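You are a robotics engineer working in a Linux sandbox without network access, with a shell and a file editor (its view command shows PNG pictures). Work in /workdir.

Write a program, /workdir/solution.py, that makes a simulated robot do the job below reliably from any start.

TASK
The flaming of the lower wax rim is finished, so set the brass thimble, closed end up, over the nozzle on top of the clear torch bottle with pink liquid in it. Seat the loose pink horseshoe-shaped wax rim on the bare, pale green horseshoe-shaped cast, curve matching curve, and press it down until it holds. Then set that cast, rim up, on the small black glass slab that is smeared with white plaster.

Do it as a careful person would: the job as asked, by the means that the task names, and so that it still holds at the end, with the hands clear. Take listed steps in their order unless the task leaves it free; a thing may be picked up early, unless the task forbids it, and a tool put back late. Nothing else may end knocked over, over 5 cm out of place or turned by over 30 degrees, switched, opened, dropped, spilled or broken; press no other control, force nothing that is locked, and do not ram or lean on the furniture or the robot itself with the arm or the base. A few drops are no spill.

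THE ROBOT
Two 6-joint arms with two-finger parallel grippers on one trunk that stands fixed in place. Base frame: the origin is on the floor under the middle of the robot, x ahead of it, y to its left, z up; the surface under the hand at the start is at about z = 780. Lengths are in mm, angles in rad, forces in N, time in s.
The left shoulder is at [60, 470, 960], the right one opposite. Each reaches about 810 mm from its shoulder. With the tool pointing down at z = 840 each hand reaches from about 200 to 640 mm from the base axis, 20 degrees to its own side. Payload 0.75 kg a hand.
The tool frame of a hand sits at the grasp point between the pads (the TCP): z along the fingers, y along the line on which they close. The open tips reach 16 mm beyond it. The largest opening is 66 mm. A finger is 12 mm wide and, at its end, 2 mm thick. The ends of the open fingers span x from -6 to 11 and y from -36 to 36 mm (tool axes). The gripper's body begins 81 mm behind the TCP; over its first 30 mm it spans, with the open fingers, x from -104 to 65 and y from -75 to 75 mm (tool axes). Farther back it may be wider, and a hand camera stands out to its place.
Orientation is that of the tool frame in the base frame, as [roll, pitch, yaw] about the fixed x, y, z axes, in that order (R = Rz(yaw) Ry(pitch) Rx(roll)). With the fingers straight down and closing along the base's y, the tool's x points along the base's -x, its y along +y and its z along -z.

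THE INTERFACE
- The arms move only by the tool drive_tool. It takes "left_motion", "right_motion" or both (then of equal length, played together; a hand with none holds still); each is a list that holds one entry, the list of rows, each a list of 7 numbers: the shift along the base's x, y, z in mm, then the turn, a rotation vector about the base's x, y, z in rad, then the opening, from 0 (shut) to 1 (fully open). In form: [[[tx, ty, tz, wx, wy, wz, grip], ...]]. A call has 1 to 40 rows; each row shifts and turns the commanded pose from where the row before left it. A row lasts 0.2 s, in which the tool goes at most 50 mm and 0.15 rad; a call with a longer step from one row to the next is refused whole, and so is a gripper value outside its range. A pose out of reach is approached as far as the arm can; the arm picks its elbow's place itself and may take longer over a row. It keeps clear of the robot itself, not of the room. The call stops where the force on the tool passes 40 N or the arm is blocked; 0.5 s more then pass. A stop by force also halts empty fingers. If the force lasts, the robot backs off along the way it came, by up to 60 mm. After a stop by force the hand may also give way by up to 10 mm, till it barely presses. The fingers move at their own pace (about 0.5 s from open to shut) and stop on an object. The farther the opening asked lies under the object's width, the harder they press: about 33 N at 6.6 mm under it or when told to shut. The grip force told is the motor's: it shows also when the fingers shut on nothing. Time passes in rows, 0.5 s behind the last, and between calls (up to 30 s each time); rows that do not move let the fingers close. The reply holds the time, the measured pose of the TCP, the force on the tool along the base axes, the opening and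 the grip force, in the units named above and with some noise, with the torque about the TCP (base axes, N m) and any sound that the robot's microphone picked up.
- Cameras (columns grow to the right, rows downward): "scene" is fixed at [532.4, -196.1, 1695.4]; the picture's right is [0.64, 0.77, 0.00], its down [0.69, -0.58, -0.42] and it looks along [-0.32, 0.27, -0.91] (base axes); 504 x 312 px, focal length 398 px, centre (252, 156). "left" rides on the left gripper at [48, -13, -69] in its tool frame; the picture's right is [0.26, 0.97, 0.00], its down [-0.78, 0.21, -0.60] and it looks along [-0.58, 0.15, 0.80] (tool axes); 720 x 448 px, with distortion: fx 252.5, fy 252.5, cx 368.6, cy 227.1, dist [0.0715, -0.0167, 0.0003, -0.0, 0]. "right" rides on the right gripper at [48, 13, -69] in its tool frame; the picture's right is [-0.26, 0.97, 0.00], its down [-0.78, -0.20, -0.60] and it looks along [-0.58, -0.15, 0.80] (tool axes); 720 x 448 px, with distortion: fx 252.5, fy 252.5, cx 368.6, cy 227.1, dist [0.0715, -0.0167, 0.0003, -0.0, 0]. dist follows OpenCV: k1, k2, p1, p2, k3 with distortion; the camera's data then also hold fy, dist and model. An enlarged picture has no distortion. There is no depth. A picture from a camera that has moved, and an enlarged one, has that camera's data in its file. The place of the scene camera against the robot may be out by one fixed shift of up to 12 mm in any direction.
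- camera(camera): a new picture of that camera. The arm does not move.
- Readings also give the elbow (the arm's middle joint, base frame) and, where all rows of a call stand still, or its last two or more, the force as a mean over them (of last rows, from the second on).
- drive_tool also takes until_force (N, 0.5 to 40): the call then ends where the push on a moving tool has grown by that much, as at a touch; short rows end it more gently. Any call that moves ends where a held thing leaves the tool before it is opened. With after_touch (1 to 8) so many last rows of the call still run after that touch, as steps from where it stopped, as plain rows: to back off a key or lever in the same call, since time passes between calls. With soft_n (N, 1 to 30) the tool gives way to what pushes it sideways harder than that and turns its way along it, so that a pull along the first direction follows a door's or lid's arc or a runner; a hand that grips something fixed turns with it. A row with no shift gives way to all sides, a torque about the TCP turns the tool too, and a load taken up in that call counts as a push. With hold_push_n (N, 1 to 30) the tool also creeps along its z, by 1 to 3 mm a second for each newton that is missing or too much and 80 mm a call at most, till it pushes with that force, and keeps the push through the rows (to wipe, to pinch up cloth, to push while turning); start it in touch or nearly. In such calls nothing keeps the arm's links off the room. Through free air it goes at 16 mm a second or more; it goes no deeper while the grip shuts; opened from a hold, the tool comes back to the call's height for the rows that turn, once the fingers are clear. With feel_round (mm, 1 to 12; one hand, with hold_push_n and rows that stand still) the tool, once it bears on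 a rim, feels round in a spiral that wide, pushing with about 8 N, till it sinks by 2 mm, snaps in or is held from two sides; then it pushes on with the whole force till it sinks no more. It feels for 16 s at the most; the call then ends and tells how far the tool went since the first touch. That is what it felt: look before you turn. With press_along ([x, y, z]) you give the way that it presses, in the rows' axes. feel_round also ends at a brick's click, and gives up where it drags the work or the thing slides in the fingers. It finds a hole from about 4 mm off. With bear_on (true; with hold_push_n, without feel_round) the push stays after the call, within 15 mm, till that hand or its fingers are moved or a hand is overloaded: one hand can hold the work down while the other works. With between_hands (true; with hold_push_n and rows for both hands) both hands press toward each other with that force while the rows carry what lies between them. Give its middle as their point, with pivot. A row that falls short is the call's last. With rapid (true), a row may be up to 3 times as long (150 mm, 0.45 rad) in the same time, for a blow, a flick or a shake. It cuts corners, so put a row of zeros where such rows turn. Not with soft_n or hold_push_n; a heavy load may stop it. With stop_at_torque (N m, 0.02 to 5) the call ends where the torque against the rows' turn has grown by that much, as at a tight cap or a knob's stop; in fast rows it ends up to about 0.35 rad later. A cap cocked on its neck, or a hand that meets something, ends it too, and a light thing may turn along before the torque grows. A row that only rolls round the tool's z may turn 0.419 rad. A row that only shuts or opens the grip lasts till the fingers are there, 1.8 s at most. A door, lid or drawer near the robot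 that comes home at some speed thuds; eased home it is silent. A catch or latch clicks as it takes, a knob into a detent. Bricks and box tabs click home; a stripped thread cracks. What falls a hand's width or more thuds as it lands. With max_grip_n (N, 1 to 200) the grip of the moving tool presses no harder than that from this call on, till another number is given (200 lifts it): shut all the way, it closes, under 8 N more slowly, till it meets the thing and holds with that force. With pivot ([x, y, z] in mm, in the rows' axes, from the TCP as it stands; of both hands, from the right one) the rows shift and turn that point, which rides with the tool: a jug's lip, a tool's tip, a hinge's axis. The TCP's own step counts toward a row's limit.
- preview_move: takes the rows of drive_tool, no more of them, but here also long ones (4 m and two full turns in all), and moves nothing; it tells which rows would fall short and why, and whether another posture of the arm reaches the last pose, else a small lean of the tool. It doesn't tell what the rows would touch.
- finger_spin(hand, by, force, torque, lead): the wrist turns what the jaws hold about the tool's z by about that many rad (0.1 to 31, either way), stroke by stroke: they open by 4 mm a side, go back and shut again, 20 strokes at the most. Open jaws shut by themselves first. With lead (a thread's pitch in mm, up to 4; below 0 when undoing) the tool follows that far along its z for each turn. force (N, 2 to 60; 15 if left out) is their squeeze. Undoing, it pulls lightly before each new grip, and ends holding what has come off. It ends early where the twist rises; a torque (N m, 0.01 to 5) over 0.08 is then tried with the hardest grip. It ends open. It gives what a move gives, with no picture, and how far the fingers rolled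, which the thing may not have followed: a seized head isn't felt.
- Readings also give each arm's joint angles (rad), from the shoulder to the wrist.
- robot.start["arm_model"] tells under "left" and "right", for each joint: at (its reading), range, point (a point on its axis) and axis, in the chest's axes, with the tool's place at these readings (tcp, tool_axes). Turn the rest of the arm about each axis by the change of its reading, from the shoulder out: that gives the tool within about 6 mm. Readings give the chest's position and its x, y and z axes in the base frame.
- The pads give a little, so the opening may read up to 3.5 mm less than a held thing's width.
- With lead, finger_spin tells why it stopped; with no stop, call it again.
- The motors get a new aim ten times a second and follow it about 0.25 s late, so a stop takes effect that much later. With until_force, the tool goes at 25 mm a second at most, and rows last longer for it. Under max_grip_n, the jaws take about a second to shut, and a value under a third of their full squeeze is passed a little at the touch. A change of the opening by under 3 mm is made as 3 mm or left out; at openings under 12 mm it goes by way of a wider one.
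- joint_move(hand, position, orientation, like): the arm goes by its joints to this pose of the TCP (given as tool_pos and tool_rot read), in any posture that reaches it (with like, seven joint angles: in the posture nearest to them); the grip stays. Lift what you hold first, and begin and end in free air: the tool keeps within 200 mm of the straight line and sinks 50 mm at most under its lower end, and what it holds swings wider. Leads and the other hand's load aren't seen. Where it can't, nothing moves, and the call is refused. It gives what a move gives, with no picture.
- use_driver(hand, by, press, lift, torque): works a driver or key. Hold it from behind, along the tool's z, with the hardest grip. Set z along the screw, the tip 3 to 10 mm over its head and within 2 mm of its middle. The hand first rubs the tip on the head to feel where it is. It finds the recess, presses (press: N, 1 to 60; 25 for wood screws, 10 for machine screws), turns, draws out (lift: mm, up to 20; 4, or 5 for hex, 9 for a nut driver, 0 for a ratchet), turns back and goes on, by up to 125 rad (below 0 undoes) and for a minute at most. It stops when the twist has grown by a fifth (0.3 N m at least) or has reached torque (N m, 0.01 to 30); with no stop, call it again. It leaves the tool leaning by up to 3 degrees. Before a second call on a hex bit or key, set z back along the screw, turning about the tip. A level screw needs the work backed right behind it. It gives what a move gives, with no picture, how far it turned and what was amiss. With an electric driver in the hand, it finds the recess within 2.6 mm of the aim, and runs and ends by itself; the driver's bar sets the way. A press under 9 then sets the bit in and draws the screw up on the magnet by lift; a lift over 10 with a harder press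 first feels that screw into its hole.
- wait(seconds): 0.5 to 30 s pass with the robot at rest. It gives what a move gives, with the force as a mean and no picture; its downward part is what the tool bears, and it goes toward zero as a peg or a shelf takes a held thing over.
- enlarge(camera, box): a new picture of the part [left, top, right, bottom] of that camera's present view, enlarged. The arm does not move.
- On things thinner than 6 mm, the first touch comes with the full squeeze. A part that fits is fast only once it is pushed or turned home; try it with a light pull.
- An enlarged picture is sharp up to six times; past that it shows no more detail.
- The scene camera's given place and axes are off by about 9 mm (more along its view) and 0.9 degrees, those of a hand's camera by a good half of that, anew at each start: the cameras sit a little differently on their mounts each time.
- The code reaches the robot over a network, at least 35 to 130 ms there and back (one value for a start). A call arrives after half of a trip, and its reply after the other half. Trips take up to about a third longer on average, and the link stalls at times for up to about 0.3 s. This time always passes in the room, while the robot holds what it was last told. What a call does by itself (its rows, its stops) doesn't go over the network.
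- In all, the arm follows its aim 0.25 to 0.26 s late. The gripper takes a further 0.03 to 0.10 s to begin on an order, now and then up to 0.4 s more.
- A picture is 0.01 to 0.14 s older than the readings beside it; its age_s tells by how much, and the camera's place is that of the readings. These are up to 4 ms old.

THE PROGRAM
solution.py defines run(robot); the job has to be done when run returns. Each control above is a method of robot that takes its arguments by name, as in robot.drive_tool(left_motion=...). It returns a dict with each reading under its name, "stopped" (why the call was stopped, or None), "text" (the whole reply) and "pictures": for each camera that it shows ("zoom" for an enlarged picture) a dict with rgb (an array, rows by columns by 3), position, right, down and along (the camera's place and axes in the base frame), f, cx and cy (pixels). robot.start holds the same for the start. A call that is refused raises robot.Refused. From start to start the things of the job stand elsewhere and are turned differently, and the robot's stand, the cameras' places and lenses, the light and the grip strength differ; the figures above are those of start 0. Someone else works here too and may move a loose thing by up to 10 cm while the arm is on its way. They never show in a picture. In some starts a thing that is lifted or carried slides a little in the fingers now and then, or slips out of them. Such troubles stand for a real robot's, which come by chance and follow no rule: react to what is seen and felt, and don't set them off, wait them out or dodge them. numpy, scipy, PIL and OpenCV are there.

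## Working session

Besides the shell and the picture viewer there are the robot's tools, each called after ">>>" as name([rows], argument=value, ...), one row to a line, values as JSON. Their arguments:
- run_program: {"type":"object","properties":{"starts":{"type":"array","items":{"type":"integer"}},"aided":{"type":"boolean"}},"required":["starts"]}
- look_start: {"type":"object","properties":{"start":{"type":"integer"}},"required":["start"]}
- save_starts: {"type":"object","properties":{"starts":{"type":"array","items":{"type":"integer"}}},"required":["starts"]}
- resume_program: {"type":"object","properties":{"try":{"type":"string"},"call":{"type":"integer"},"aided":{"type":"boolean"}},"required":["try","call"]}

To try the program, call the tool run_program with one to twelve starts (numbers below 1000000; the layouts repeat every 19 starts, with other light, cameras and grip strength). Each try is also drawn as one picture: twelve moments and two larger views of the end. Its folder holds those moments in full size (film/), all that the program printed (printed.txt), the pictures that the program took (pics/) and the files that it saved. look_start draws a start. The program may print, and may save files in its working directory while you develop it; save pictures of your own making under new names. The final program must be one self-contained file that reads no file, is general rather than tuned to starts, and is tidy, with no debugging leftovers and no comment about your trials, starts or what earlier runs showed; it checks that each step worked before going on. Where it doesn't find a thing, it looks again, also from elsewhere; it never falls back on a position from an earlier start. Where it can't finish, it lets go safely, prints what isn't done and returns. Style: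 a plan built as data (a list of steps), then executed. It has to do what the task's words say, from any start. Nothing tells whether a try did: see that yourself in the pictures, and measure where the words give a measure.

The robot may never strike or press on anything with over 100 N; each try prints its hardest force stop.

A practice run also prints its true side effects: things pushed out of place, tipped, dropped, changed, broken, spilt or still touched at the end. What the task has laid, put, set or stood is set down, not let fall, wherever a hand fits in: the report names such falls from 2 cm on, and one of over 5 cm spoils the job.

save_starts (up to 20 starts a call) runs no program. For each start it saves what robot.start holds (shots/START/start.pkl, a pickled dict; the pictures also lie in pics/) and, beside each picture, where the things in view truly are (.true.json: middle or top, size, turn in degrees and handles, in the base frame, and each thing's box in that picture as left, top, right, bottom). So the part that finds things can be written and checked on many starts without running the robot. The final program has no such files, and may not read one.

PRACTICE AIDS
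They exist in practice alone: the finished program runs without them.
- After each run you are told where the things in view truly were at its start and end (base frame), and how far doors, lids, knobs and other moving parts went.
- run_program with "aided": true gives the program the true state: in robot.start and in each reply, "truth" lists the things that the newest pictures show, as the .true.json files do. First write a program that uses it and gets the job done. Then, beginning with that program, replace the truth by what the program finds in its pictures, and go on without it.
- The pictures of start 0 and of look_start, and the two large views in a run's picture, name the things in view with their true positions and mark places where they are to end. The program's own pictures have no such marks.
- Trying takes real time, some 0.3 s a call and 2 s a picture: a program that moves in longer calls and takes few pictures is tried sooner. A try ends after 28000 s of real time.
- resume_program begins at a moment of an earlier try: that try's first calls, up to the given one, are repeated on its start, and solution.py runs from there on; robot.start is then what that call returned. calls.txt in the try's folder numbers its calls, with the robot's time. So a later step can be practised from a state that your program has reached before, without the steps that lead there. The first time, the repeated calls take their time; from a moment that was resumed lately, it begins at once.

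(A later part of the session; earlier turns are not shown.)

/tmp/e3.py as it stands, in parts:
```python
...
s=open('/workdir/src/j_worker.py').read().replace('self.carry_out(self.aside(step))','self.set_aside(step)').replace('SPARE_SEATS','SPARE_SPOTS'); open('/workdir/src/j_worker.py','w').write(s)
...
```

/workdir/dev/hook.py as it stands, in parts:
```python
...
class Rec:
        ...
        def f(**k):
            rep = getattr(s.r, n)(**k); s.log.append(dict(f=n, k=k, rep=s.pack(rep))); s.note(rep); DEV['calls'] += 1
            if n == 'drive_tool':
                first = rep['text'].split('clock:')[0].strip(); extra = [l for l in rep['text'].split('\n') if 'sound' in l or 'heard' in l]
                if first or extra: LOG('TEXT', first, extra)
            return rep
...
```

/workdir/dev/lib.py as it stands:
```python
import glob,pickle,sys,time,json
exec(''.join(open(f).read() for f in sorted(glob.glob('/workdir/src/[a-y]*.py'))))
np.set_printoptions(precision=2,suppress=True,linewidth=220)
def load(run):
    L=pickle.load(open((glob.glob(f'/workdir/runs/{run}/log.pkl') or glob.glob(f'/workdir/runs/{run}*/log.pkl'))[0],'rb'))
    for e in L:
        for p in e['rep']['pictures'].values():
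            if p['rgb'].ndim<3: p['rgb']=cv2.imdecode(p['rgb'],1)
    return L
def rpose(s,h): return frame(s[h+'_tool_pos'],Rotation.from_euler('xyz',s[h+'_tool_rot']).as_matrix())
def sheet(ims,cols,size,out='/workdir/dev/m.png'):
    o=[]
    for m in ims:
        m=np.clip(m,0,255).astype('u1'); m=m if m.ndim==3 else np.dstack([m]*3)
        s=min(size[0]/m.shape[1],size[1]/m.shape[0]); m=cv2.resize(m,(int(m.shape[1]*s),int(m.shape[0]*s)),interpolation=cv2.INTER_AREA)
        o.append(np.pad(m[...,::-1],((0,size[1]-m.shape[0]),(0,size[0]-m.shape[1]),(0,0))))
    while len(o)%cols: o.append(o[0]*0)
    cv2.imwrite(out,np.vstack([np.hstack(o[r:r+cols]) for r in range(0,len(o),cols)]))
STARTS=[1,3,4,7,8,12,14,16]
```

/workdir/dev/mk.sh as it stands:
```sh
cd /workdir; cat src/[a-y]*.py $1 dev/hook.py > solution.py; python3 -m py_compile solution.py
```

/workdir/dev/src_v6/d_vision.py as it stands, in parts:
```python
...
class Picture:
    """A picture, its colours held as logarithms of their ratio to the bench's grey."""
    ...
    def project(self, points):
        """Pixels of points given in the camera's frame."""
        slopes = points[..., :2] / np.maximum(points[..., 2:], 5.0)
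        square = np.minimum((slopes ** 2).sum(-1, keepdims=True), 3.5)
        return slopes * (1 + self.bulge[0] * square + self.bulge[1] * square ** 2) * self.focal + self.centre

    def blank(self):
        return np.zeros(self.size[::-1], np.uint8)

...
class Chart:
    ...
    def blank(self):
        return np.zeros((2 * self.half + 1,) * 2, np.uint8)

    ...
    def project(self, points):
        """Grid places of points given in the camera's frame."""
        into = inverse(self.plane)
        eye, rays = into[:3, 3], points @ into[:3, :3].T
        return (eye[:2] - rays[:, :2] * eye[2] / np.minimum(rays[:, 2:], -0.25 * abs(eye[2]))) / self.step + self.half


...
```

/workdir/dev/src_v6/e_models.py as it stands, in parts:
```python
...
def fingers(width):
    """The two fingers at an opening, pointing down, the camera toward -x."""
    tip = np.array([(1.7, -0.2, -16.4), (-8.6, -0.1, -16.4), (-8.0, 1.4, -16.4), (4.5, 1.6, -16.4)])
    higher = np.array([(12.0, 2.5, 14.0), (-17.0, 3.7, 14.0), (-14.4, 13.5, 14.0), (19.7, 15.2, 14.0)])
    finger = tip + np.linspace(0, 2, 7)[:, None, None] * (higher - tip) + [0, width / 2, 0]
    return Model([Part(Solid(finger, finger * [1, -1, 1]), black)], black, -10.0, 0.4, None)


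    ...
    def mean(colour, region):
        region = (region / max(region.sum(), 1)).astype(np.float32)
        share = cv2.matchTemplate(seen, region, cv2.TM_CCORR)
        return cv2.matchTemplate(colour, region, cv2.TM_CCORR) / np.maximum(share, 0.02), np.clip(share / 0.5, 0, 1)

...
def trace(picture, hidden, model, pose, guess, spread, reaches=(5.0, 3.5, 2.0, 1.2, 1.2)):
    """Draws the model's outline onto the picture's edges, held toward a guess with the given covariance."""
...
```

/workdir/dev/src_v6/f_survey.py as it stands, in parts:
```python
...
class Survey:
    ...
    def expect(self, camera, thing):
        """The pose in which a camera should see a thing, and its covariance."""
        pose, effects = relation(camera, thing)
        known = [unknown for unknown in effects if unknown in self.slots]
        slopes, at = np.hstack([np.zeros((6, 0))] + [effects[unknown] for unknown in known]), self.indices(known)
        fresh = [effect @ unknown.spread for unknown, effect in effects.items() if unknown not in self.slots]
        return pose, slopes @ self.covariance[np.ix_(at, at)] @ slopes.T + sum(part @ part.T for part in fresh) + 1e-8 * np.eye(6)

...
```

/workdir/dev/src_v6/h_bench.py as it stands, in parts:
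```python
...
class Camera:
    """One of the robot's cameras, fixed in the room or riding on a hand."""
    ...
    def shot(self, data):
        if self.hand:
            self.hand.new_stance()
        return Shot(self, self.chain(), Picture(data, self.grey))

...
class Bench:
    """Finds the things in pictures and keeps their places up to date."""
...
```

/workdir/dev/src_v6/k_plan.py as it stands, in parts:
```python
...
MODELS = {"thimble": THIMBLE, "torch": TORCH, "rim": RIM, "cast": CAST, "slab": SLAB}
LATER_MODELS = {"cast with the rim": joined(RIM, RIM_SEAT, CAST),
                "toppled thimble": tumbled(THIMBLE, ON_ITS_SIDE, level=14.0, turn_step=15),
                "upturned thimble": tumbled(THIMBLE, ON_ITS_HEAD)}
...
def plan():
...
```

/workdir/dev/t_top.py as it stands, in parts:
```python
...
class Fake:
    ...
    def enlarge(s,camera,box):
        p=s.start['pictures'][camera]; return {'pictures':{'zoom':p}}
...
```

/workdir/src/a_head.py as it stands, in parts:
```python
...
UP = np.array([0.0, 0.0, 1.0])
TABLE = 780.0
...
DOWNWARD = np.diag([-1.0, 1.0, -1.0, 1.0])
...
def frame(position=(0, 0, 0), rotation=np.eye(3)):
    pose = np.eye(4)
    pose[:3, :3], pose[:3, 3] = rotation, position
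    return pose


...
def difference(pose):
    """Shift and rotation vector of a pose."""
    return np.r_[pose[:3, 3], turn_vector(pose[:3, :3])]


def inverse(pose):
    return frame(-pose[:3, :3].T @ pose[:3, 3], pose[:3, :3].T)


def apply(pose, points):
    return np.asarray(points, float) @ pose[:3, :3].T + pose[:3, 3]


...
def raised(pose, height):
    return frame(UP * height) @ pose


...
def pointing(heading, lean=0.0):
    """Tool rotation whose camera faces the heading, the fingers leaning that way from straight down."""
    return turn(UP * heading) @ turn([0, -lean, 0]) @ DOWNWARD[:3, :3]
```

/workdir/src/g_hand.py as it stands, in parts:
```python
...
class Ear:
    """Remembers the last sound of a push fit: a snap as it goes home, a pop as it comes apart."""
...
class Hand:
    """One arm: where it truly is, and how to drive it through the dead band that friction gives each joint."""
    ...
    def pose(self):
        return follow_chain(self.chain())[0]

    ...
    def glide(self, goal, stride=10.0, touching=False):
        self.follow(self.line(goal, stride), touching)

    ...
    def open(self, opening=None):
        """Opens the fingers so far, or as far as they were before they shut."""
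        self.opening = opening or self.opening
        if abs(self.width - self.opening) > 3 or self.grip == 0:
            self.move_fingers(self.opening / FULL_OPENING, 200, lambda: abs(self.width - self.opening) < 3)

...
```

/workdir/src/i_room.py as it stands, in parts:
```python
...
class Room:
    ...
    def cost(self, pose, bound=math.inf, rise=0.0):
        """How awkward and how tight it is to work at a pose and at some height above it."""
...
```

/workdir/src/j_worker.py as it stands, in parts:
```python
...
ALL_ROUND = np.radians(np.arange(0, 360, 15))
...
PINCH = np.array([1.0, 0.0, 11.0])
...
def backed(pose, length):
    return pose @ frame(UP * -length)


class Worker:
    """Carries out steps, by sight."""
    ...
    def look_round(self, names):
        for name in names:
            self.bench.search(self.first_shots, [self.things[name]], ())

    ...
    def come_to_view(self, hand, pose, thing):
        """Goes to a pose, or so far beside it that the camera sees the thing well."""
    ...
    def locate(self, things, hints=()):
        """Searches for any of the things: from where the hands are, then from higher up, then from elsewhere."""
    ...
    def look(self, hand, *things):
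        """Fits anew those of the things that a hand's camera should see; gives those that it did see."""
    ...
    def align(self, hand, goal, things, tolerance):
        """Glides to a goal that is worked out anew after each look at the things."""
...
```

View /tmp/a.png

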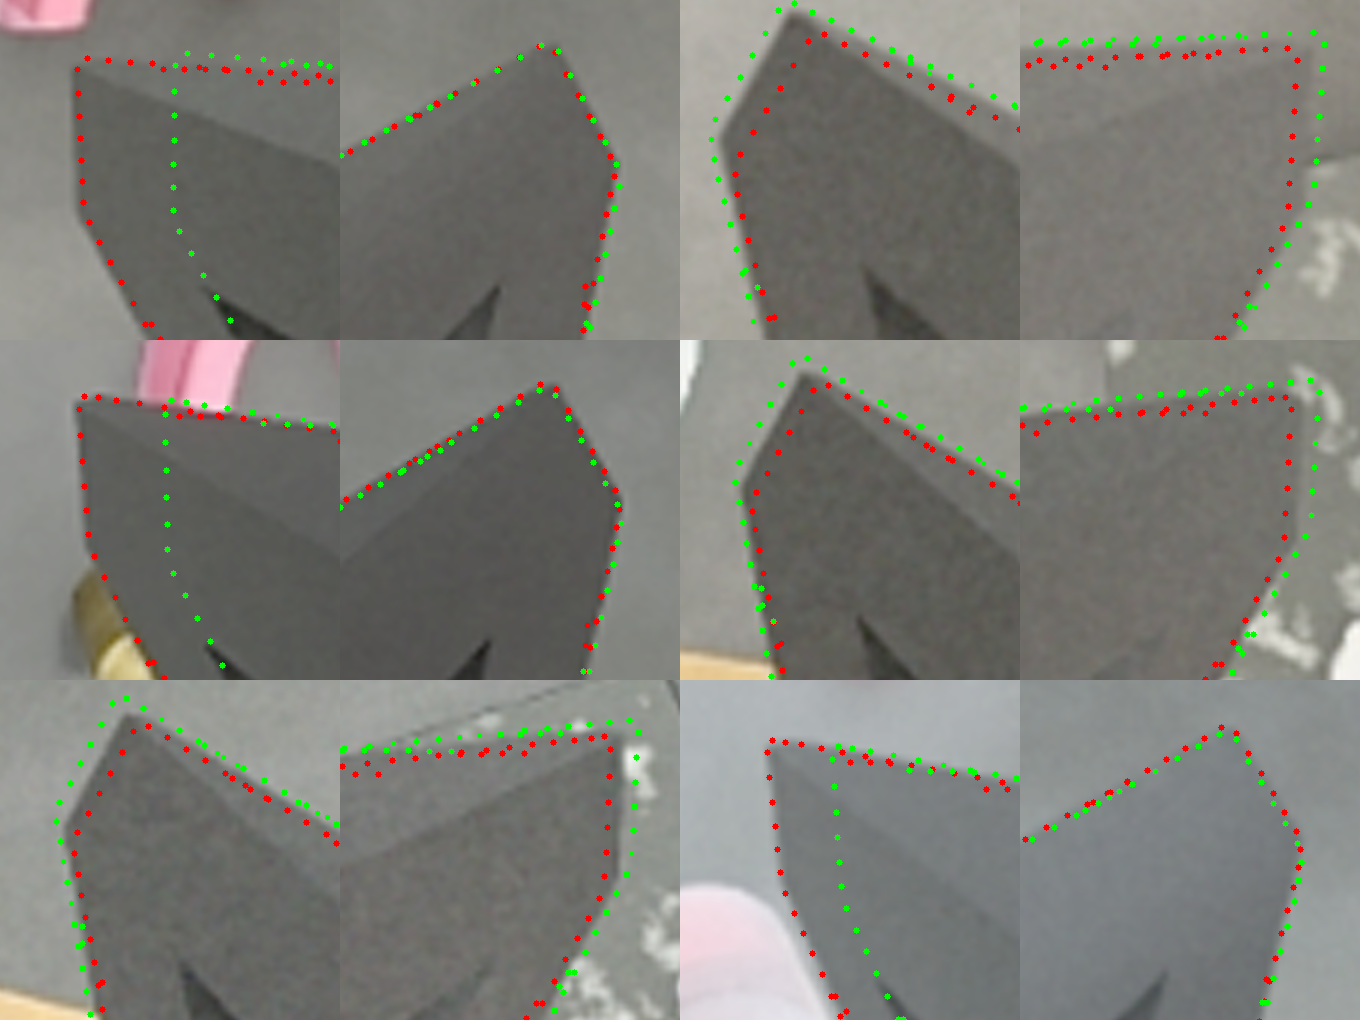

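```bash
cd /workdir/dev; export OMP_NUM_THREADS=1; cat > t_fing6.py <<'EOF'
from lib import *
import lib
lib.LOG=lambda *a:None
class Fake:
    def __init__(s,start): s.start=start
def dark(red,green,blue): return 1.7*(1-np.exp(0.5*(red+green)))
S=pickle.load(open('starts.pkl','rb')); ims=[]; res=[]
def far_mask(P,pose,R):
    m=P.blank()+1
    for u in P.project(apply(pose,np.array([[-3,34,-16.],[-3,-34,-16.]]))): cv2.circle(m,tuple(u.astype(int)),R,0,-1)
    return m
def cal(st,side,R=110):
    r=Fake(st); h=Hand(r,side,Ear()); c=Camera(r,side,h); sh=c.shot(st['pictures'][side]); b=Bench([]); P=sh.picture
    model=fingers(66); model=model._replace(parts=[model.parts[0]._replace(tone=dark)],slack=0.2); guess,spread=b.survey.expect([c.mount],[c.fingers])
    fits=[]
    for d in itertools.product((-4,4),(-4,4),(-9,0,9)):
        p=frame(d)@guess; f=trace(P,far_mask(P,p,R),model,p,guess,spread,(8,8,5,3.5)); fits.append(trace(P,far_mask(P,f.pose,R),model,f.pose,guess,spread,(3,2,1.2,0.8,0.8)))
    fits.sort(key=lambda f:-f.agreement); return P,model,guess,fits
if __name__=='__main__':
  for n,st in sorted(S.items()):
    for side in ('left','right'):
        P,model,guess,fits=cal(st,side); f=fits[0]
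        e=np.array([np.linalg.norm(apply(g.pose,(0,0,-11))-apply(f.pose,(0,0,-11))) for g in fits]); ag=np.array([g.agreement for g in fits])
        rival=ag[e>1].max(initial=0); res.append((f.agreement,rival,(e<1).sum(),*difference(inverse(guess)@f.pose)*[1,1,1,57,57,57]))
        if f.agreement<0.8 or rival>f.agreement-0.08: print(n,side,np.array(res[-1]),e[ag==rival][:1])
  res=np.array(res); print(np.percentile(res,[0,5,50,95,100],axis=0)); print(res[::2].mean(0),res[1::2].mean(0),res.std(0),sep='\n')
EOF
python3 t_fing6.py
```

```text
3 left [ 0.94  0.93  9.    3.34  2.78 -3.02  0.4  -0.24 -0.6 ] [1.13]
3 right [ 0.91  0.9   5.    6.14 -3.33 -0.97  0.01 -0.18 -0.13] [1.57]
6 left [ 0.97  0.94  6.    4.04 -0.35 -6.25  0.16 -0.03 -0.31] [1.08]
8 right [  0.92   0.87   2.     7.49  -1.62 -15.78  -0.14  -0.25   0.47] [1.27]
9 left [ 0.9   0.88  6.    6.7   5.53 -1.52  0.29 -0.33 -0.28] [6.6]
9 right [ 0.9   0.83  9.    5.14 -3.7  -8.21 -0.   -0.36  0.09] [1.62]
12 left [ 0.97  0.91  9.    1.57  3.19  1.46 -0.01  0.05  0.04] [1.19]
14 left [ 0.95  0.9   6.    1.04 -4.35  1.39  0.07 -0.04 -0.19] [1.36]
15 left [ 0.96  0.93  7.    5.02  4.19  2.52  0.26 -0.22 -0.23] [1.19]
15 right [ 0.94  0.92  4.    3.49  0.03 -3.8  -0.2  -0.49  0.46] [1.01]
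16 left [ 0.97  0.96  4.    5.1   1.34 -5.52 -0.04 -0.16 -0.09] [1.38]
18 right [ 0.93  0.9   5.    9.37 -0.66 -6.26 -0.31 -0.39  0.29] [1.24]
21 right [ 0.95  0.87  7.   -0.09  3.17  0.81  0.28 -0.02 -0.17] [1.59]
23 right [ 0.93  0.87  6.    3.61 -9.   -4.76 -0.27 -0.06  0.03] [1.81]
24 right [ 0.91  0.9   9.    2.19 -3.49 -5.25 -0.03 -0.1  -0.15] [1.11]
26 right [ 0.98  0.93  8.    3.11  0.87 -3.65  0.09 -0.47  0.21] [1.03]
27 right [ 0.97  0.91  7.    1.97  2.12 -0.91  0.46 -0.17 -0.51] [1.29]
28 left [ 0.96  0.93  4.    7.34  0.38 -4.5  -0.   -0.48 -0.17] [1.21]
119 right [ 0.91  0.84  9.   -0.89  1.23  0.21 -0.19 -0.08  0.42] [1.13]
120 left [ 0.95  0.93  7.    6.11  0.71 -4.54  0.33 -0.02 -0.48] [1.44]
122 right [ 0.95  0.92  7.    8.08 -0.82 -8.92  0.13 -0.09 -0.03] [1.36]
124 left [ 0.96  0.9   2.    8.44 -2.14 -0.19 -0.1  -0.29 -0.12] [1.13]
124 right [ 0.95  0.93  4.    6.58 -1.95 -8.05  0.05 -0.26 -0.06] [1.]
125 left [ 0.96  0.94  6.    3.82 -1.52 -6.63 -0.22 -0.21 -0.09] [1.12]
126 left [ 0.94  0.9   2.    3.21  0.4   5.82  0.11 -0.48 -0.2 ] [1.15]
128 left [ 0.97  0.91  9.   -1.31 -1.17  3.98  0.07 -0.37 -0.14] [1.48]
128 right [ 0.96  0.95  3.    3.65 -3.78 -2.88 -0.3  -0.23  0.39] [1.02]
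129 left [ 0.99  0.92 10.   -1.64  2.35  3.09  0.15 -0.1  -0.3 ] [1.32]
129 right [ 0.98  0.91  7.   -1.05 -5.58 -5.13 -0.16  0.16  0.01] [6.44]
132 left [ 0.97  0.9  11.    0.49  2.62  2.36  0.31 -0.19 -0.27] [1.5]
134 left [  0.93   0.91   2.     8.84   1.69 -15.58   0.17  -0.36  -0.26] [1.97]
140 right [ 0.93  0.86  8.    0.99 -6.52  3.78 -0.53 -0.19  0.61] [6.07]
142 right [ 0.94  0.93  3.    3.94 -4.59 -8.53 -0.28 -0.36  0.25] [1.01]
155 left [ 0.94  0.87  5.    7.05  6.74 -4.42 -0.   -0.34  0.05] [7.26]
183 right [ 0.94  0.87  4.   -5.69  2.47  3.66 -0.07 -0.    0.42] [1.35]
[[  0.81   0.     2.   -11.94  -9.   -15.78  -0.53  -0.51  -0.93]
 [  0.91   0.23   2.55  -7.54  -4.88  -8.7   -0.35  -0.43  -0.62]
 [  0.96   0.71   7.    -0.09   0.13  -0.21   0.05  -0.12  -0.08]
 [  0.99   0.93  11.     7.76   5.46   7.69   0.41   0.22   0.5 ]
 [  1.     0.96  12.    10.57   9.04  15.37   0.65   0.41   0.98]]
[ 0.96  0.65  7.44 -0.03  1.25 -0.06  0.17 -0.09 -0.32]
[ 0.94  0.68  6.62  0.18 -1.03 -0.98 -0.1  -0.15  0.19]
[0.03 0.23 2.64 4.61 3.33 5.59 0.24 0.2  0.37]
```

```bash
cd /workdir; cat > dev/tips.py <<'EOF'


# dev only: touch the bench with the open tips astride the rim, and note where the camera then is
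def run(robot):
    steps, w = plan(), Worker(robot, {**MODELS, **LATER_MODELS}); out = []
    def zoom(hand):
        c = w.cameras[hand]; px = c.lens.project(apply(inverse(c.mount.pose) @ c.fingers.pose, np.array([[-3, 34, -16.], [-3, -34, -16.]])))
        box = [int(v) for v in (*(px.min(0) - (70, 45)), *(px.max(0) + (70, 90)))]
        return robot.enlarge(camera=hand.side, box=box)['pictures']['zoom'], hand.told, hand.width
    first = {h: zoom(h) for h in w.hands}
    w.look_round(MODELS)
    for hand in w.hands:
        th = w.things['thimble']
        if not th.place: w.locate([th])
        room = w.room(hand, [th]); gs = [frame(UP * 15, pointing(h, 0.0)) @ frame(-PINCH) for h in ALL_ROUND]
        g = min(gs, key=lambda g: room.cost(th.pose @ g, rise=40.))
        if room.cost(th.pose @ g, rise=40.) == math.inf: continue
        try:
            w.come_to_view(hand, backed(th.pose @ g, 70.), th); w.look(hand, th)
            w.align(hand, lambda: backed(th.pose @ g, 32.0), [th], 3.0); w.align(hand, lambda: th.pose @ g, [th], 3.0)
            p = hand.pose; zs = []
            for d in (12, 18, 22):
                hand.glide(raised(p, -d), 3.0, touching=True); zs.append(hand.pose[2, 3])
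            w.look(hand, th); z = zoom(hand)
            out.append(dict(side=hand.side, eye=hand.pose @ w.cameras[hand].mount.pose, mount=w.cameras[hand].mount.pose, first=first[hand], touch=z, zs=zs))
            print(hand.side, np.round(zs, 1), hand.reply[hand.side + '_wrist_force']); hand.glide(raised(p, 60))
        except Trouble as t: print(t)
    pickle.dump(out, open('tips.pkl', 'wb'))
EOF
bash dev/mk.sh dev/tips.py
```

```text
(no output)
```

>>> run_program(starts=[5,6,9,10,16,23,25,133,138,155])

```text
start 5: the program ran to its end; ended at 61 s after 33 calls; force stops 0; side effects: none; picture: runs/036_start5/film.png
truly, at the start (base frame, mm): tall snuffing thimble middle [251.0, -69.0, 797.0], turned -23.0 degrees; torch head middle [466.0, -72.0, 916.0], turned -44.0 degrees; lower jaw cast middle [287.0, 270.0, 791.0], turned -82.0 degrees; mixing slab middle [474.0, 124.0, 782.0], turned 29.0 degrees; lower wax rim middle [344.0, 70.0, 790.0], turned -90.0 degrees; alcohol torch middle [466.0, -72.0, 843.0], turned -44.0 degrees; plaster lump middle [491.0, 163.0, 789.0], turned 32.0 degrees; hot rim plate middle [570.0, -84.0, 789.0], turned -87.0 degrees; sponge middle [555.0, -300.0, 796.0]
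truly, at the end (base frame, mm): tall snuffing thimble middle [251.0, -69.0, 797.0], turned -23.0 degrees; torch head middle [466.0, -72.0, 916.0], turned -44.0 degrees; lower jaw cast middle [287.0, 270.0, 791.0], turned -82.0 degrees; mixing slab middle [474.0, 124.0, 782.0], turned 29.0 degrees; lower wax rim middle [344.0, 70.0, 790.0], turned -90.0 degrees; alcohol torch middle [466.0, -72.0, 843.0], turned -44.0 degrees; hot rim plate middle [570.0, -84.0, 789.0], turned -87.0 degrees; plaster lump middle [491.0, 163.0, 789.0], turned 32.0 degrees; sponge middle [555.0, -300.0, 796.0]
left [799.9 799.8 799.8] [-1.5, 8.9, 21.1]
right [793.9 793.2 793.2] [-12.0, -23.9, 22.7]

start 6: the program ran to its end; ended at 52 s after 33 calls; force stops 0; side effects: none; picture: runs/036_start6/film.png
truly, at the start (base frame, mm): tall snuffing thimble middle [279.0, 17.0, 797.0], turned -81.0 degrees; torch head middle [480.0, -85.0, 916.0], turned -172.0 degrees; lower jaw cast middle [362.0, 164.0, 791.0], turned 142.0 degrees; mixing slab middle [505.0, 125.0, 782.0], turned 33.0 degrees; lower wax rim middle [344.0, 20.0, 790.0], turned -90.0 degrees; alcohol torch middle [480.0, -85.0, 843.0], turned -172.0 degrees; plaster lump middle [520.0, 164.0, 789.0], turned 36.0 degrees; hot rim plate middle [570.0, -134.0, 789.0], turned -87.0 degrees; wax stick middle [679.0, 243.0, 785.0], turned -117.0 degrees; wax spatula middle [684.0, 280.0, 790.0], turned -130.0 degrees; wax stick middle [694.0, 239.0, 786.0], turned -120.0 degrees
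truly, at the end (base frame, mm): tall snuffing thimble middle [279.0, 17.0, 797.0], turned -81.0 degrees; torch head middle [480.0, -85.0, 916.0], turned -172.0 degrees; lower jaw cast middle [362.0, 164.0, 791.0], turned 142.0 degrees; mixing slab middle [505.0, 125.0, 782.0], turned 33.0 degrees; lower wax rim middle [344.0, 20.0, 790.0], turned -90.0 degrees; alcohol torch middle [480.0, -85.0, 843.0], turned -172.0 degrees; plaster lump middle [520.0, 164.0, 789.0], turned 36.0 degrees; hot rim plate middle [570.0, -134.0, 789.0], turned -87.0 degrees
left [800.4 800.6 800.7] [-2.1, 2.4, 27.8]
right [796.6 796.6 796.7] [-12.8, -26.3, 21.5]

start 9: the program ran to its end; ended at 30 s after 20 calls; force stops 0; side effects: none; picture: runs/036_start9/film.png
truly, at the start (base frame, mm): tall snuffing thimble middle [275.0, -106.0, 797.0], turned -94.0 degrees; torch head middle [426.0, -127.0, 916.0], turned -97.0 degrees; lower jaw cast middle [336.0, 253.0, 791.0], turned -27.0 degrees; mixing slab middle [482.0, 77.0, 782.0], turned 146.0 degrees; alcohol torch middle [426.0, -127.0, 843.0], turned -96.0 degrees; lower wax rim middle [344.0, 20.0, 790.0], turned -90.0 degrees; plaster lump middle [440.0, 75.0, 789.0], turned 149.0 degrees; hot rim plate middle [570.0, -134.0, 789.0], turned -87.0 degrees; sponge middle [555.0, -350.0, 796.0]
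truly, at the end (base frame, mm): tall snuffing thimble middle [275.0, -106.0, 797.0], turned -94.0 degrees; torch head middle [426.0, -127.0, 916.0], turned -97.0 degrees; lower jaw cast middle [336.0, 253.0, 791.0], turned -27.0 degrees; mixing slab middle [482.0, 77.0, 782.0], turned 146.0 degrees; alcohol torch middle [426.0, -127.0, 843.0], turned -96.0 degrees; lower wax rim middle [344.0, 20.0, 790.0], turned -90.0 degrees; plaster lump middle [440.0, 75.0, 789.0], turned 149.0 degrees; hot rim plate middle [570.0, -134.0, 789.0], turned -87.0 degrees; sponge middle [555.0, -350.0, 796.0]
right [797.9 797.8 797.8] [-1.4, -3.3, 31.6]

start 10: the program ran to its end; ended at 24 s after 10 calls; force stops 0; side effects: none; picture: runs/036_start10/film.png
truly, at the start (base frame, mm): tall snuffing thimble middle [372.0, -84.0, 797.0], turned 132.0 degrees; torch head middle [401.0, -193.0, 916.0], turned 62.0 degrees; lower jaw cast middle [318.0, 251.0, 791.0], turned -13.0 degrees; mixing slab middle [469.0, 158.0, 782.0], turned 137.0 degrees; plaster lump middle [427.0, 163.0, 789.0], turned 140.0 degrees; lower wax rim middle [344.0, 20.0, 790.0], turned -90.0 degrees; alcohol torch middle [401.0, -193.0, 843.0], turned 62.0 degrees; hot rim plate middle [570.0, -134.0, 789.0], turned -87.0 degrees
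truly, at the end (base frame, mm): tall snuffing thimble middle [430.0, -102.0, 797.0], turned 133.0 degrees; torch head middle [401.0, -193.0, 916.0], turned 62.0 degrees; lower jaw cast middle [318.0, 251.0, 791.0], turned -13.0 degrees; mixing slab middle [469.0, 158.0, 782.0], turned 137.0 degrees; alcohol torch middle [401.0, -193.0, 843.0], turned 62.0 degrees; lower wax rim middle [344.0, 20.0, 790.0], turned -90.0 degrees; hot rim plate middle [570.0, -134.0, 789.0], turned -87.0 degrees; plaster lump middle [427.0, 163.0, 789.0], turned 140.0 degrees; sponge middle [555.0, -350.0, 796.0]; blue work cloth middle [739.0, -50.0, 786.0], its own corners [[640.0, 13.0, 783.0], [635.0, -134.0, 786.0], [818.0, -150.0, 781.0], [819.0, 8.0, 785.0]], 95% lying open; curing box door middle [749.0, -273.0, 850.0], turned to 0.0 degrees (shut 0.0, open 115.0); tooth box lid middle [757.0, 79.0, 793.0], turned to -0.0 degrees (shut 0.0, open 170.0); tooth box middle [757.0, 79.0, 785.0], turned -164.0 degrees; tooth box middle [765.0, 108.0, 785.0], turned -164.0 degrees
truly, parts that move: curing box door turns from 0 (shut) to 115 (open) degrees: 0 at the start, 0 to 0 on the way, 0 at the end; tooth box lid turns from 0 (shut) to 170 (open) degrees: -0 at the start, -0 to -0 on the way, -0 at the end
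the thimble is not where it was

start 16: the program ran to its end; ended at 31 s after 20 calls; force stops 0; side effects: none; picture: runs/036_start16/film.png
truly, at the start (base frame, mm): tall snuffing thimble middle [451.0, -207.0, 797.0], turned -119.0 degrees; torch head middle [480.0, -110.0, 916.0], turned 72.0 degrees; lower jaw cast middle [285.0, 114.0, 791.0], turned -67.0 degrees; mixing slab middle [498.0, 76.0, 782.0], turned 24.0 degrees; alcohol torch middle [480.0, -110.0, 843.0], turned 72.0 degrees; lower wax rim middle [344.0, -30.0, 790.0], turned -90.0 degrees; plaster lump middle [519.0, 113.0, 789.0], turned 27.0 degrees; hot rim plate middle [570.0, -184.0, 789.0], turned -87.0 degrees; sponge middle [555.0, -400.0, 796.0]
truly, at the end (base frame, mm): tall snuffing thimble middle [451.0, -207.0, 797.0], turned -119.0 degrees; torch head middle [480.0, -110.0, 916.0], turned 72.0 degrees; lower jaw cast middle [285.0, 114.0, 791.0], turned -67.0 degrees; mixing slab middle [498.0, 76.0, 782.0], turned 24.0 degrees; alcohol torch middle [480.0, -110.0, 843.0], turned 72.0 degrees; hot rim plate middle [570.0, -184.0, 789.0], turned -87.0 degrees; lower wax rim middle [344.0, -30.0, 790.0], turned -90.0 degrees; sponge middle [555.0, -400.0, 796.0]; blue work cloth middle [739.0, -100.0, 786.0], its own corners [[640.0, -37.0, 783.0], [635.0, -184.0, 786.0], [818.0, -200.0, 781.0], [819.0, -42.0, 785.0]], 95% lying open; curing box door middle [749.0, -323.0, 850.0], turned to 0.0 degrees (shut 0.0, open 115.0); plaster lump middle [519.0, 113.0, 789.0], turned 27.0 degrees; polishing paste bar middle [715.0, -445.0, 789.0], turned -78.0 degrees; tooth box lid middle [757.0, 29.0, 793.0], turned to -0.0 degrees (shut 0.0, open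 170.0); tooth box middle [757.0, 29.0, 785.0], turned -164.0 degrees; light curing box middle [835.0, -335.0, 855.0], turned -90.0 degrees; kitchen scale middle [640.0, -575.0, 789.0], turned -90.0 degrees
truly, parts that move: curing box door turns from 0 (shut) to 115 (open) degrees: 0 at the start, 0 to 0 on the way, 0 at the end; tooth box lid turns from 0 (shut) to 170 (open) degrees: -0 at the start, -0 to -0 on the way, -0 at the end
right [796.2 796.1 796.1] [-11.0, -6.5, 25.1]

start 23: the program ran to its end; ended at 23 s after 12 calls; force stops 0; side effects: none; picture: runs/036_start23/film.png
truly, at the start (base frame, mm): tall snuffing thimble middle [381.0, -140.0, 797.0], turned 137.0 degrees; torch head middle [442.0, -58.0, 916.0], turned 113.0 degrees; lower jaw cast middle [359.0, 186.0, 791.0], turned -112.0 degrees; mixing slab middle [509.0, 83.0, 782.0], turned 101.0 degrees; alcohol torch middle [442.0, -58.0, 843.0], turned 113.0 degrees; lower wax rim middle [344.0, 20.0, 790.0], turned -90.0 degrees; plaster lump middle [478.0, 112.0, 789.0], turned 104.0 degrees; hot rim plate middle [570.0, -134.0, 789.0], turned -87.0 degrees
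truly, at the end (base frame, mm): tall snuffing thimble middle [348.0, -69.0, 797.0], turned 136.0 degrees; torch head middle [442.0, -58.0, 916.0], turned 113.0 degrees; lower jaw cast middle [359.0, 186.0, 791.0], turned -112.0 degrees; mixing slab middle [509.0, 83.0, 782.0], turned 101.0 degrees; alcohol torch middle [442.0, -58.0, 843.0], turned 113.0 degrees; lower wax rim middle [344.0, 20.0, 790.0], turned -90.0 degrees; hot rim plate middle [570.0, -134.0, 789.0], turned -87.0 degrees; plaster lump middle [478.0, 112.0, 789.0], turned 104.0 degrees; sponge middle [555.0, -350.0, 796.0]; blue work cloth middle [739.0, -50.0, 786.0], its own corners [[640.0, 13.0, 783.0], [635.0, -134.0, 786.0], [818.0, -150.0, 781.0], [819.0, 8.0, 785.0]], 95% lying open; curing box door middle [749.0, -273.0, 850.0], turned to 0.0 degrees (shut 0.0, open 115.0); polishing paste bar middle [715.0, -395.0, 789.0], turned -78.0 degrees; start button middle [751.0, -358.0, 844.0], slid to -0.0 (shut 0.0, open 3.0); tooth box lid middle [757.0, 79.0, 793.0], turned to -0.0 degrees (shut 0.0, open 170.0); tooth box middle [757.0, 79.0, 785.0], turned -164.0 degrees
truly, parts that move: curing box door turns from 0 (shut) to 115 (open) degrees: 0 at the start, 0 to 0 on the way, 0 at the end; start button slides from 0 (shut) to 3 (open) mm: -0 at the start, -0 to -0 on the way, -0 at the end; tooth box lid turns from 0 (shut) to 170 (open) degrees: -0 at the start, -0 to -0 on the way, -0 at the end
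the thimble is not where it was

start 25: the program ran to its end; ended at 50 s after 33 calls; force stops 0; side effects: none; picture: runs/036_start25/film.png
truly, at the start (base frame, mm): tall snuffing thimble middle [279.0, 17.0, 797.0], turned -81.0 degrees; torch head middle [480.0, -85.0, 916.0], turned -172.0 degrees; lower jaw cast middle [362.0, 164.0, 791.0], turned 142.0 degrees; mixing slab middle [505.0, 125.0, 782.0], turned 33.0 degrees; lower wax rim middle [344.0, 20.0, 790.0], turned -90.0 degrees; alcohol torch middle [480.0, -85.0, 843.0], turned -172.0 degrees; plaster lump middle [520.0, 164.0, 789.0], turned 36.0 degrees; hot rim plate middle [570.0, -134.0, 789.0], turned -87.0 degrees
truly, at the end (base frame, mm): tall snuffing thimble middle [279.0, 17.0, 797.0], turned -81.0 degrees; torch head middle [480.0, -85.0, 916.0], turned -172.0 degrees; lower jaw cast middle [362.0, 164.0, 791.0], turned 142.0 degrees; mixing slab middle [505.0, 125.0, 782.0], turned 33.0 degrees; lower wax rim middle [344.0, 20.0, 790.0], turned -90.0 degrees; alcohol torch middle [480.0, -85.0, 843.0], turned -172.0 degrees; plaster lump middle [520.0, 164.0, 789.0], turned 36.0 degrees; hot rim plate middle [570.0, -134.0, 789.0], turned -87.0 degrees
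left [799.5 799.5 800. ] [2.7, -4.3, 27.3]
right [793.9 793.9 793.9] [0.7, -0.1, 20.2]

start 133: the program ran to its end; ended at 26 s after 15 calls; force stops 1, the hardest at 53 N; side effects: none; picture: runs/036_start133/film.png
truly, at the start (base frame, mm): tall snuffing thimble middle [325.0, -228.0, 797.0], turned -35.0 degrees; torch head middle [473.0, -75.0, 916.0], turned 21.0 degrees; lower jaw cast middle [295.0, 145.0, 791.0], turned -15.0 degrees; mixing slab middle [476.0, 79.0, 782.0], turned 144.0 degrees; alcohol torch middle [473.0, -75.0, 843.0], turned 21.0 degrees; lower wax rim middle [344.0, 20.0, 790.0], turned -90.0 degrees; plaster lump middle [434.0, 79.0, 789.0], turned 147.0 degrees; hot rim plate middle [570.0, -134.0, 789.0], turned -87.0 degrees; sponge middle [555.0, -350.0, 796.0]
truly, at the end (base frame, mm): tall snuffing thimble middle [325.0, -228.0, 797.0], turned -35.0 degrees; torch head middle [473.0, -75.0, 916.0], turned 21.0 degrees; lower jaw cast middle [295.0, 145.0, 791.0], turned -15.0 degrees; mixing slab middle [476.0, 79.0, 782.0], turned 144.0 degrees; alcohol torch middle [473.0, -75.0, 843.0], turned 21.0 degrees; lower wax rim middle [344.0, 20.0, 790.0], turned -90.0 degrees; sponge middle [555.0, -350.0, 796.0]; hot rim plate middle [570.0, -134.0, 789.0], turned -87.0 degrees; plaster lump middle [434.0, 79.0, 789.0], turned 147.0 degrees; kitchen scale tare button middle [554.0, -580.0, 799.0], slid to -0.0 (shut 0.0, open 2.0); kitchen scale middle [640.0, -525.0, 789.0], turned -90.0 degrees; blue work cloth middle [739.0, -50.0, 786.0], its own corners [[640.0, 13.0, 783.0], [635.0, -134.0, 786.0], [818.0, -150.0, 781.0], [819.0, 8.0, 785.0]], 95% lying open
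truly, parts that move: kitchen scale tare button slides from 0 (shut) to 2 (open) mm: -0 at the start, -0 to -0 on the way, -0 at the end; curing box door turns from 0 (shut) to 115 (open) degrees: 0 at the start, 0 to 0 on the way, 0 at the end; start button slides from 0 (shut) to 3 (open) mm: -0 at the start, -0 to -0 on the way, -0 at the end
stopped in row 5 (right hand): the force on the tool passed its limit at 53 N (the readings are from after the stop); the commanded pose is now the measured one

start 138: the program ran to its end; ended at 60 s after 30 calls; force stops 1, the hardest at 40 N; side effects: none; picture: runs/036_start138/film.png
truly, at the start (base frame, mm): tall snuffing thimble middle [251.0, -69.0, 797.0], turned -23.0 degrees; torch head middle [466.0, -72.0, 916.0], turned -44.0 degrees; lower jaw cast middle [287.0, 270.0, 791.0], turned -82.0 degrees; mixing slab middle [474.0, 124.0, 782.0], turned 29.0 degrees; plaster lump middle [491.0, 163.0, 789.0], turned 32.0 degrees; alcohol torch middle [466.0, -72.0, 843.0], turned -44.0 degrees; lower wax rim middle [344.0, 70.0, 790.0], turned -90.0 degrees; wax stick middle [679.0, 293.0, 785.0], turned -117.0 degrees; wax spatula middle [684.0, 330.0, 790.0], turned -130.0 degrees; wax stick middle [694.0, 289.0, 786.0], turned -120.0 degrees; cream note middle [737.0, 520.0, 1015.0], its own corners [[739.0, 553.0, 981.0], [736.0, 494.0, 971.0], [737.0, 486.0, 1051.0], [737.0, 547.0, 1053.0]], 9% lying open; hot rim plate middle [570.0, -84.0, 789.0], turned -87.0 degrees; spirit lamp middle [703.0, 414.0, 802.0], turned -90.0 degrees; brass filler cap middle [726.0, 391.0, 806.0], turned -90.0 degrees; pliers handle middle [732.0, 299.0, 784.0], turned to 0.0 degrees (shut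 0.0, open -22.0); wax scoop middle [732.0, 234.0, 783.0], turned 37.0 degrees
truly, at the end (base frame, mm): tall snuffing thimble middle [251.0, -69.0, 797.0], turned -23.0 degrees; torch head middle [466.0, -72.0, 916.0], turned -44.0 degrees; lower jaw cast middle [287.0, 270.0, 791.0], turned -82.0 degrees; mixing slab middle [474.0, 124.0, 782.0], turned 29.0 degrees; lower wax rim middle [344.0, 70.0, 790.0], turned -90.0 degrees; alcohol torch middle [466.0, -72.0, 843.0], turned -44.0 degrees; hot rim plate middle [570.0, -84.0, 789.0], turned -87.0 degrees; plaster lump middle [491.0, 163.0, 789.0], turned 32.0 degrees; sponge middle [555.0, -300.0, 796.0]
truly, parts that move: pliers handle turns from 0 (shut) to -22 (open) degrees: 0 at the start, 0 to 0 on the way, 0 at the end
stopped in row 7 (left hand): the force on the tool passed its limit at 40 N (the readings are from after the stop); the commanded pose is now the measured one
right [797.5 797.5 797.6] [-1.3, 0.6, 32.9]

start 155: the program ran to its end; ended at 29 s after 19 calls; force stops 0; side effects: none; picture: runs/036_start155/film.png
truly, at the start (base frame, mm): tall snuffing thimble middle [314.0, -157.0, 797.0], turned -54.0 degrees; torch head middle [441.0, -11.0, 916.0], turned 86.0 degrees; lower jaw cast middle [347.0, 173.0, 791.0], turned -15.0 degrees; mixing slab middle [490.0, 117.0, 782.0], turned -38.0 degrees; alcohol torch middle [441.0, -11.0, 843.0], turned 86.0 degrees; lower wax rim middle [344.0, 20.0, 790.0], turned -90.0 degrees; hot rim plate middle [570.0, -134.0, 789.0], turned -87.0 degrees; plaster lump middle [532.0, 115.0, 789.0], turned -35.0 degrees
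truly, at the end (base frame, mm): tall snuffing thimble middle [314.0, -157.0, 797.0], turned -54.0 degrees; torch head middle [441.0, -11.0, 916.0], turned 86.0 degrees; lower jaw cast middle [347.0, 173.0, 791.0], turned -15.0 degrees; mixing slab middle [490.0, 117.0, 782.0], turned -38.0 degrees; lower wax rim middle [344.0, 20.0, 790.0], turned -90.0 degrees; alcohol torch middle [441.0, -11.0, 843.0], turned 86.0 degrees; hot rim plate middle [570.0, -134.0, 789.0], turned -87.0 degrees; sponge middle [555.0, -350.0, 796.0]; plaster lump middle [532.0, 115.0, 789.0], turned -35.0 degrees; blue work cloth middle [739.0, -50.0, 786.0], its own corners [[640.0, 13.0, 783.0], [635.0, -134.0, 786.0], [818.0, -150.0, 781.0], [819.0, 8.0, 785.0]], 95% lying open
truly, parts that move: curing box door turns from 0 (shut) to 115 (open) degrees: 0 at the start, 0 to 0 on the way, 0 at the end
right [796.  796.  795.9] [-6.6, -9.8, 28.9]
```

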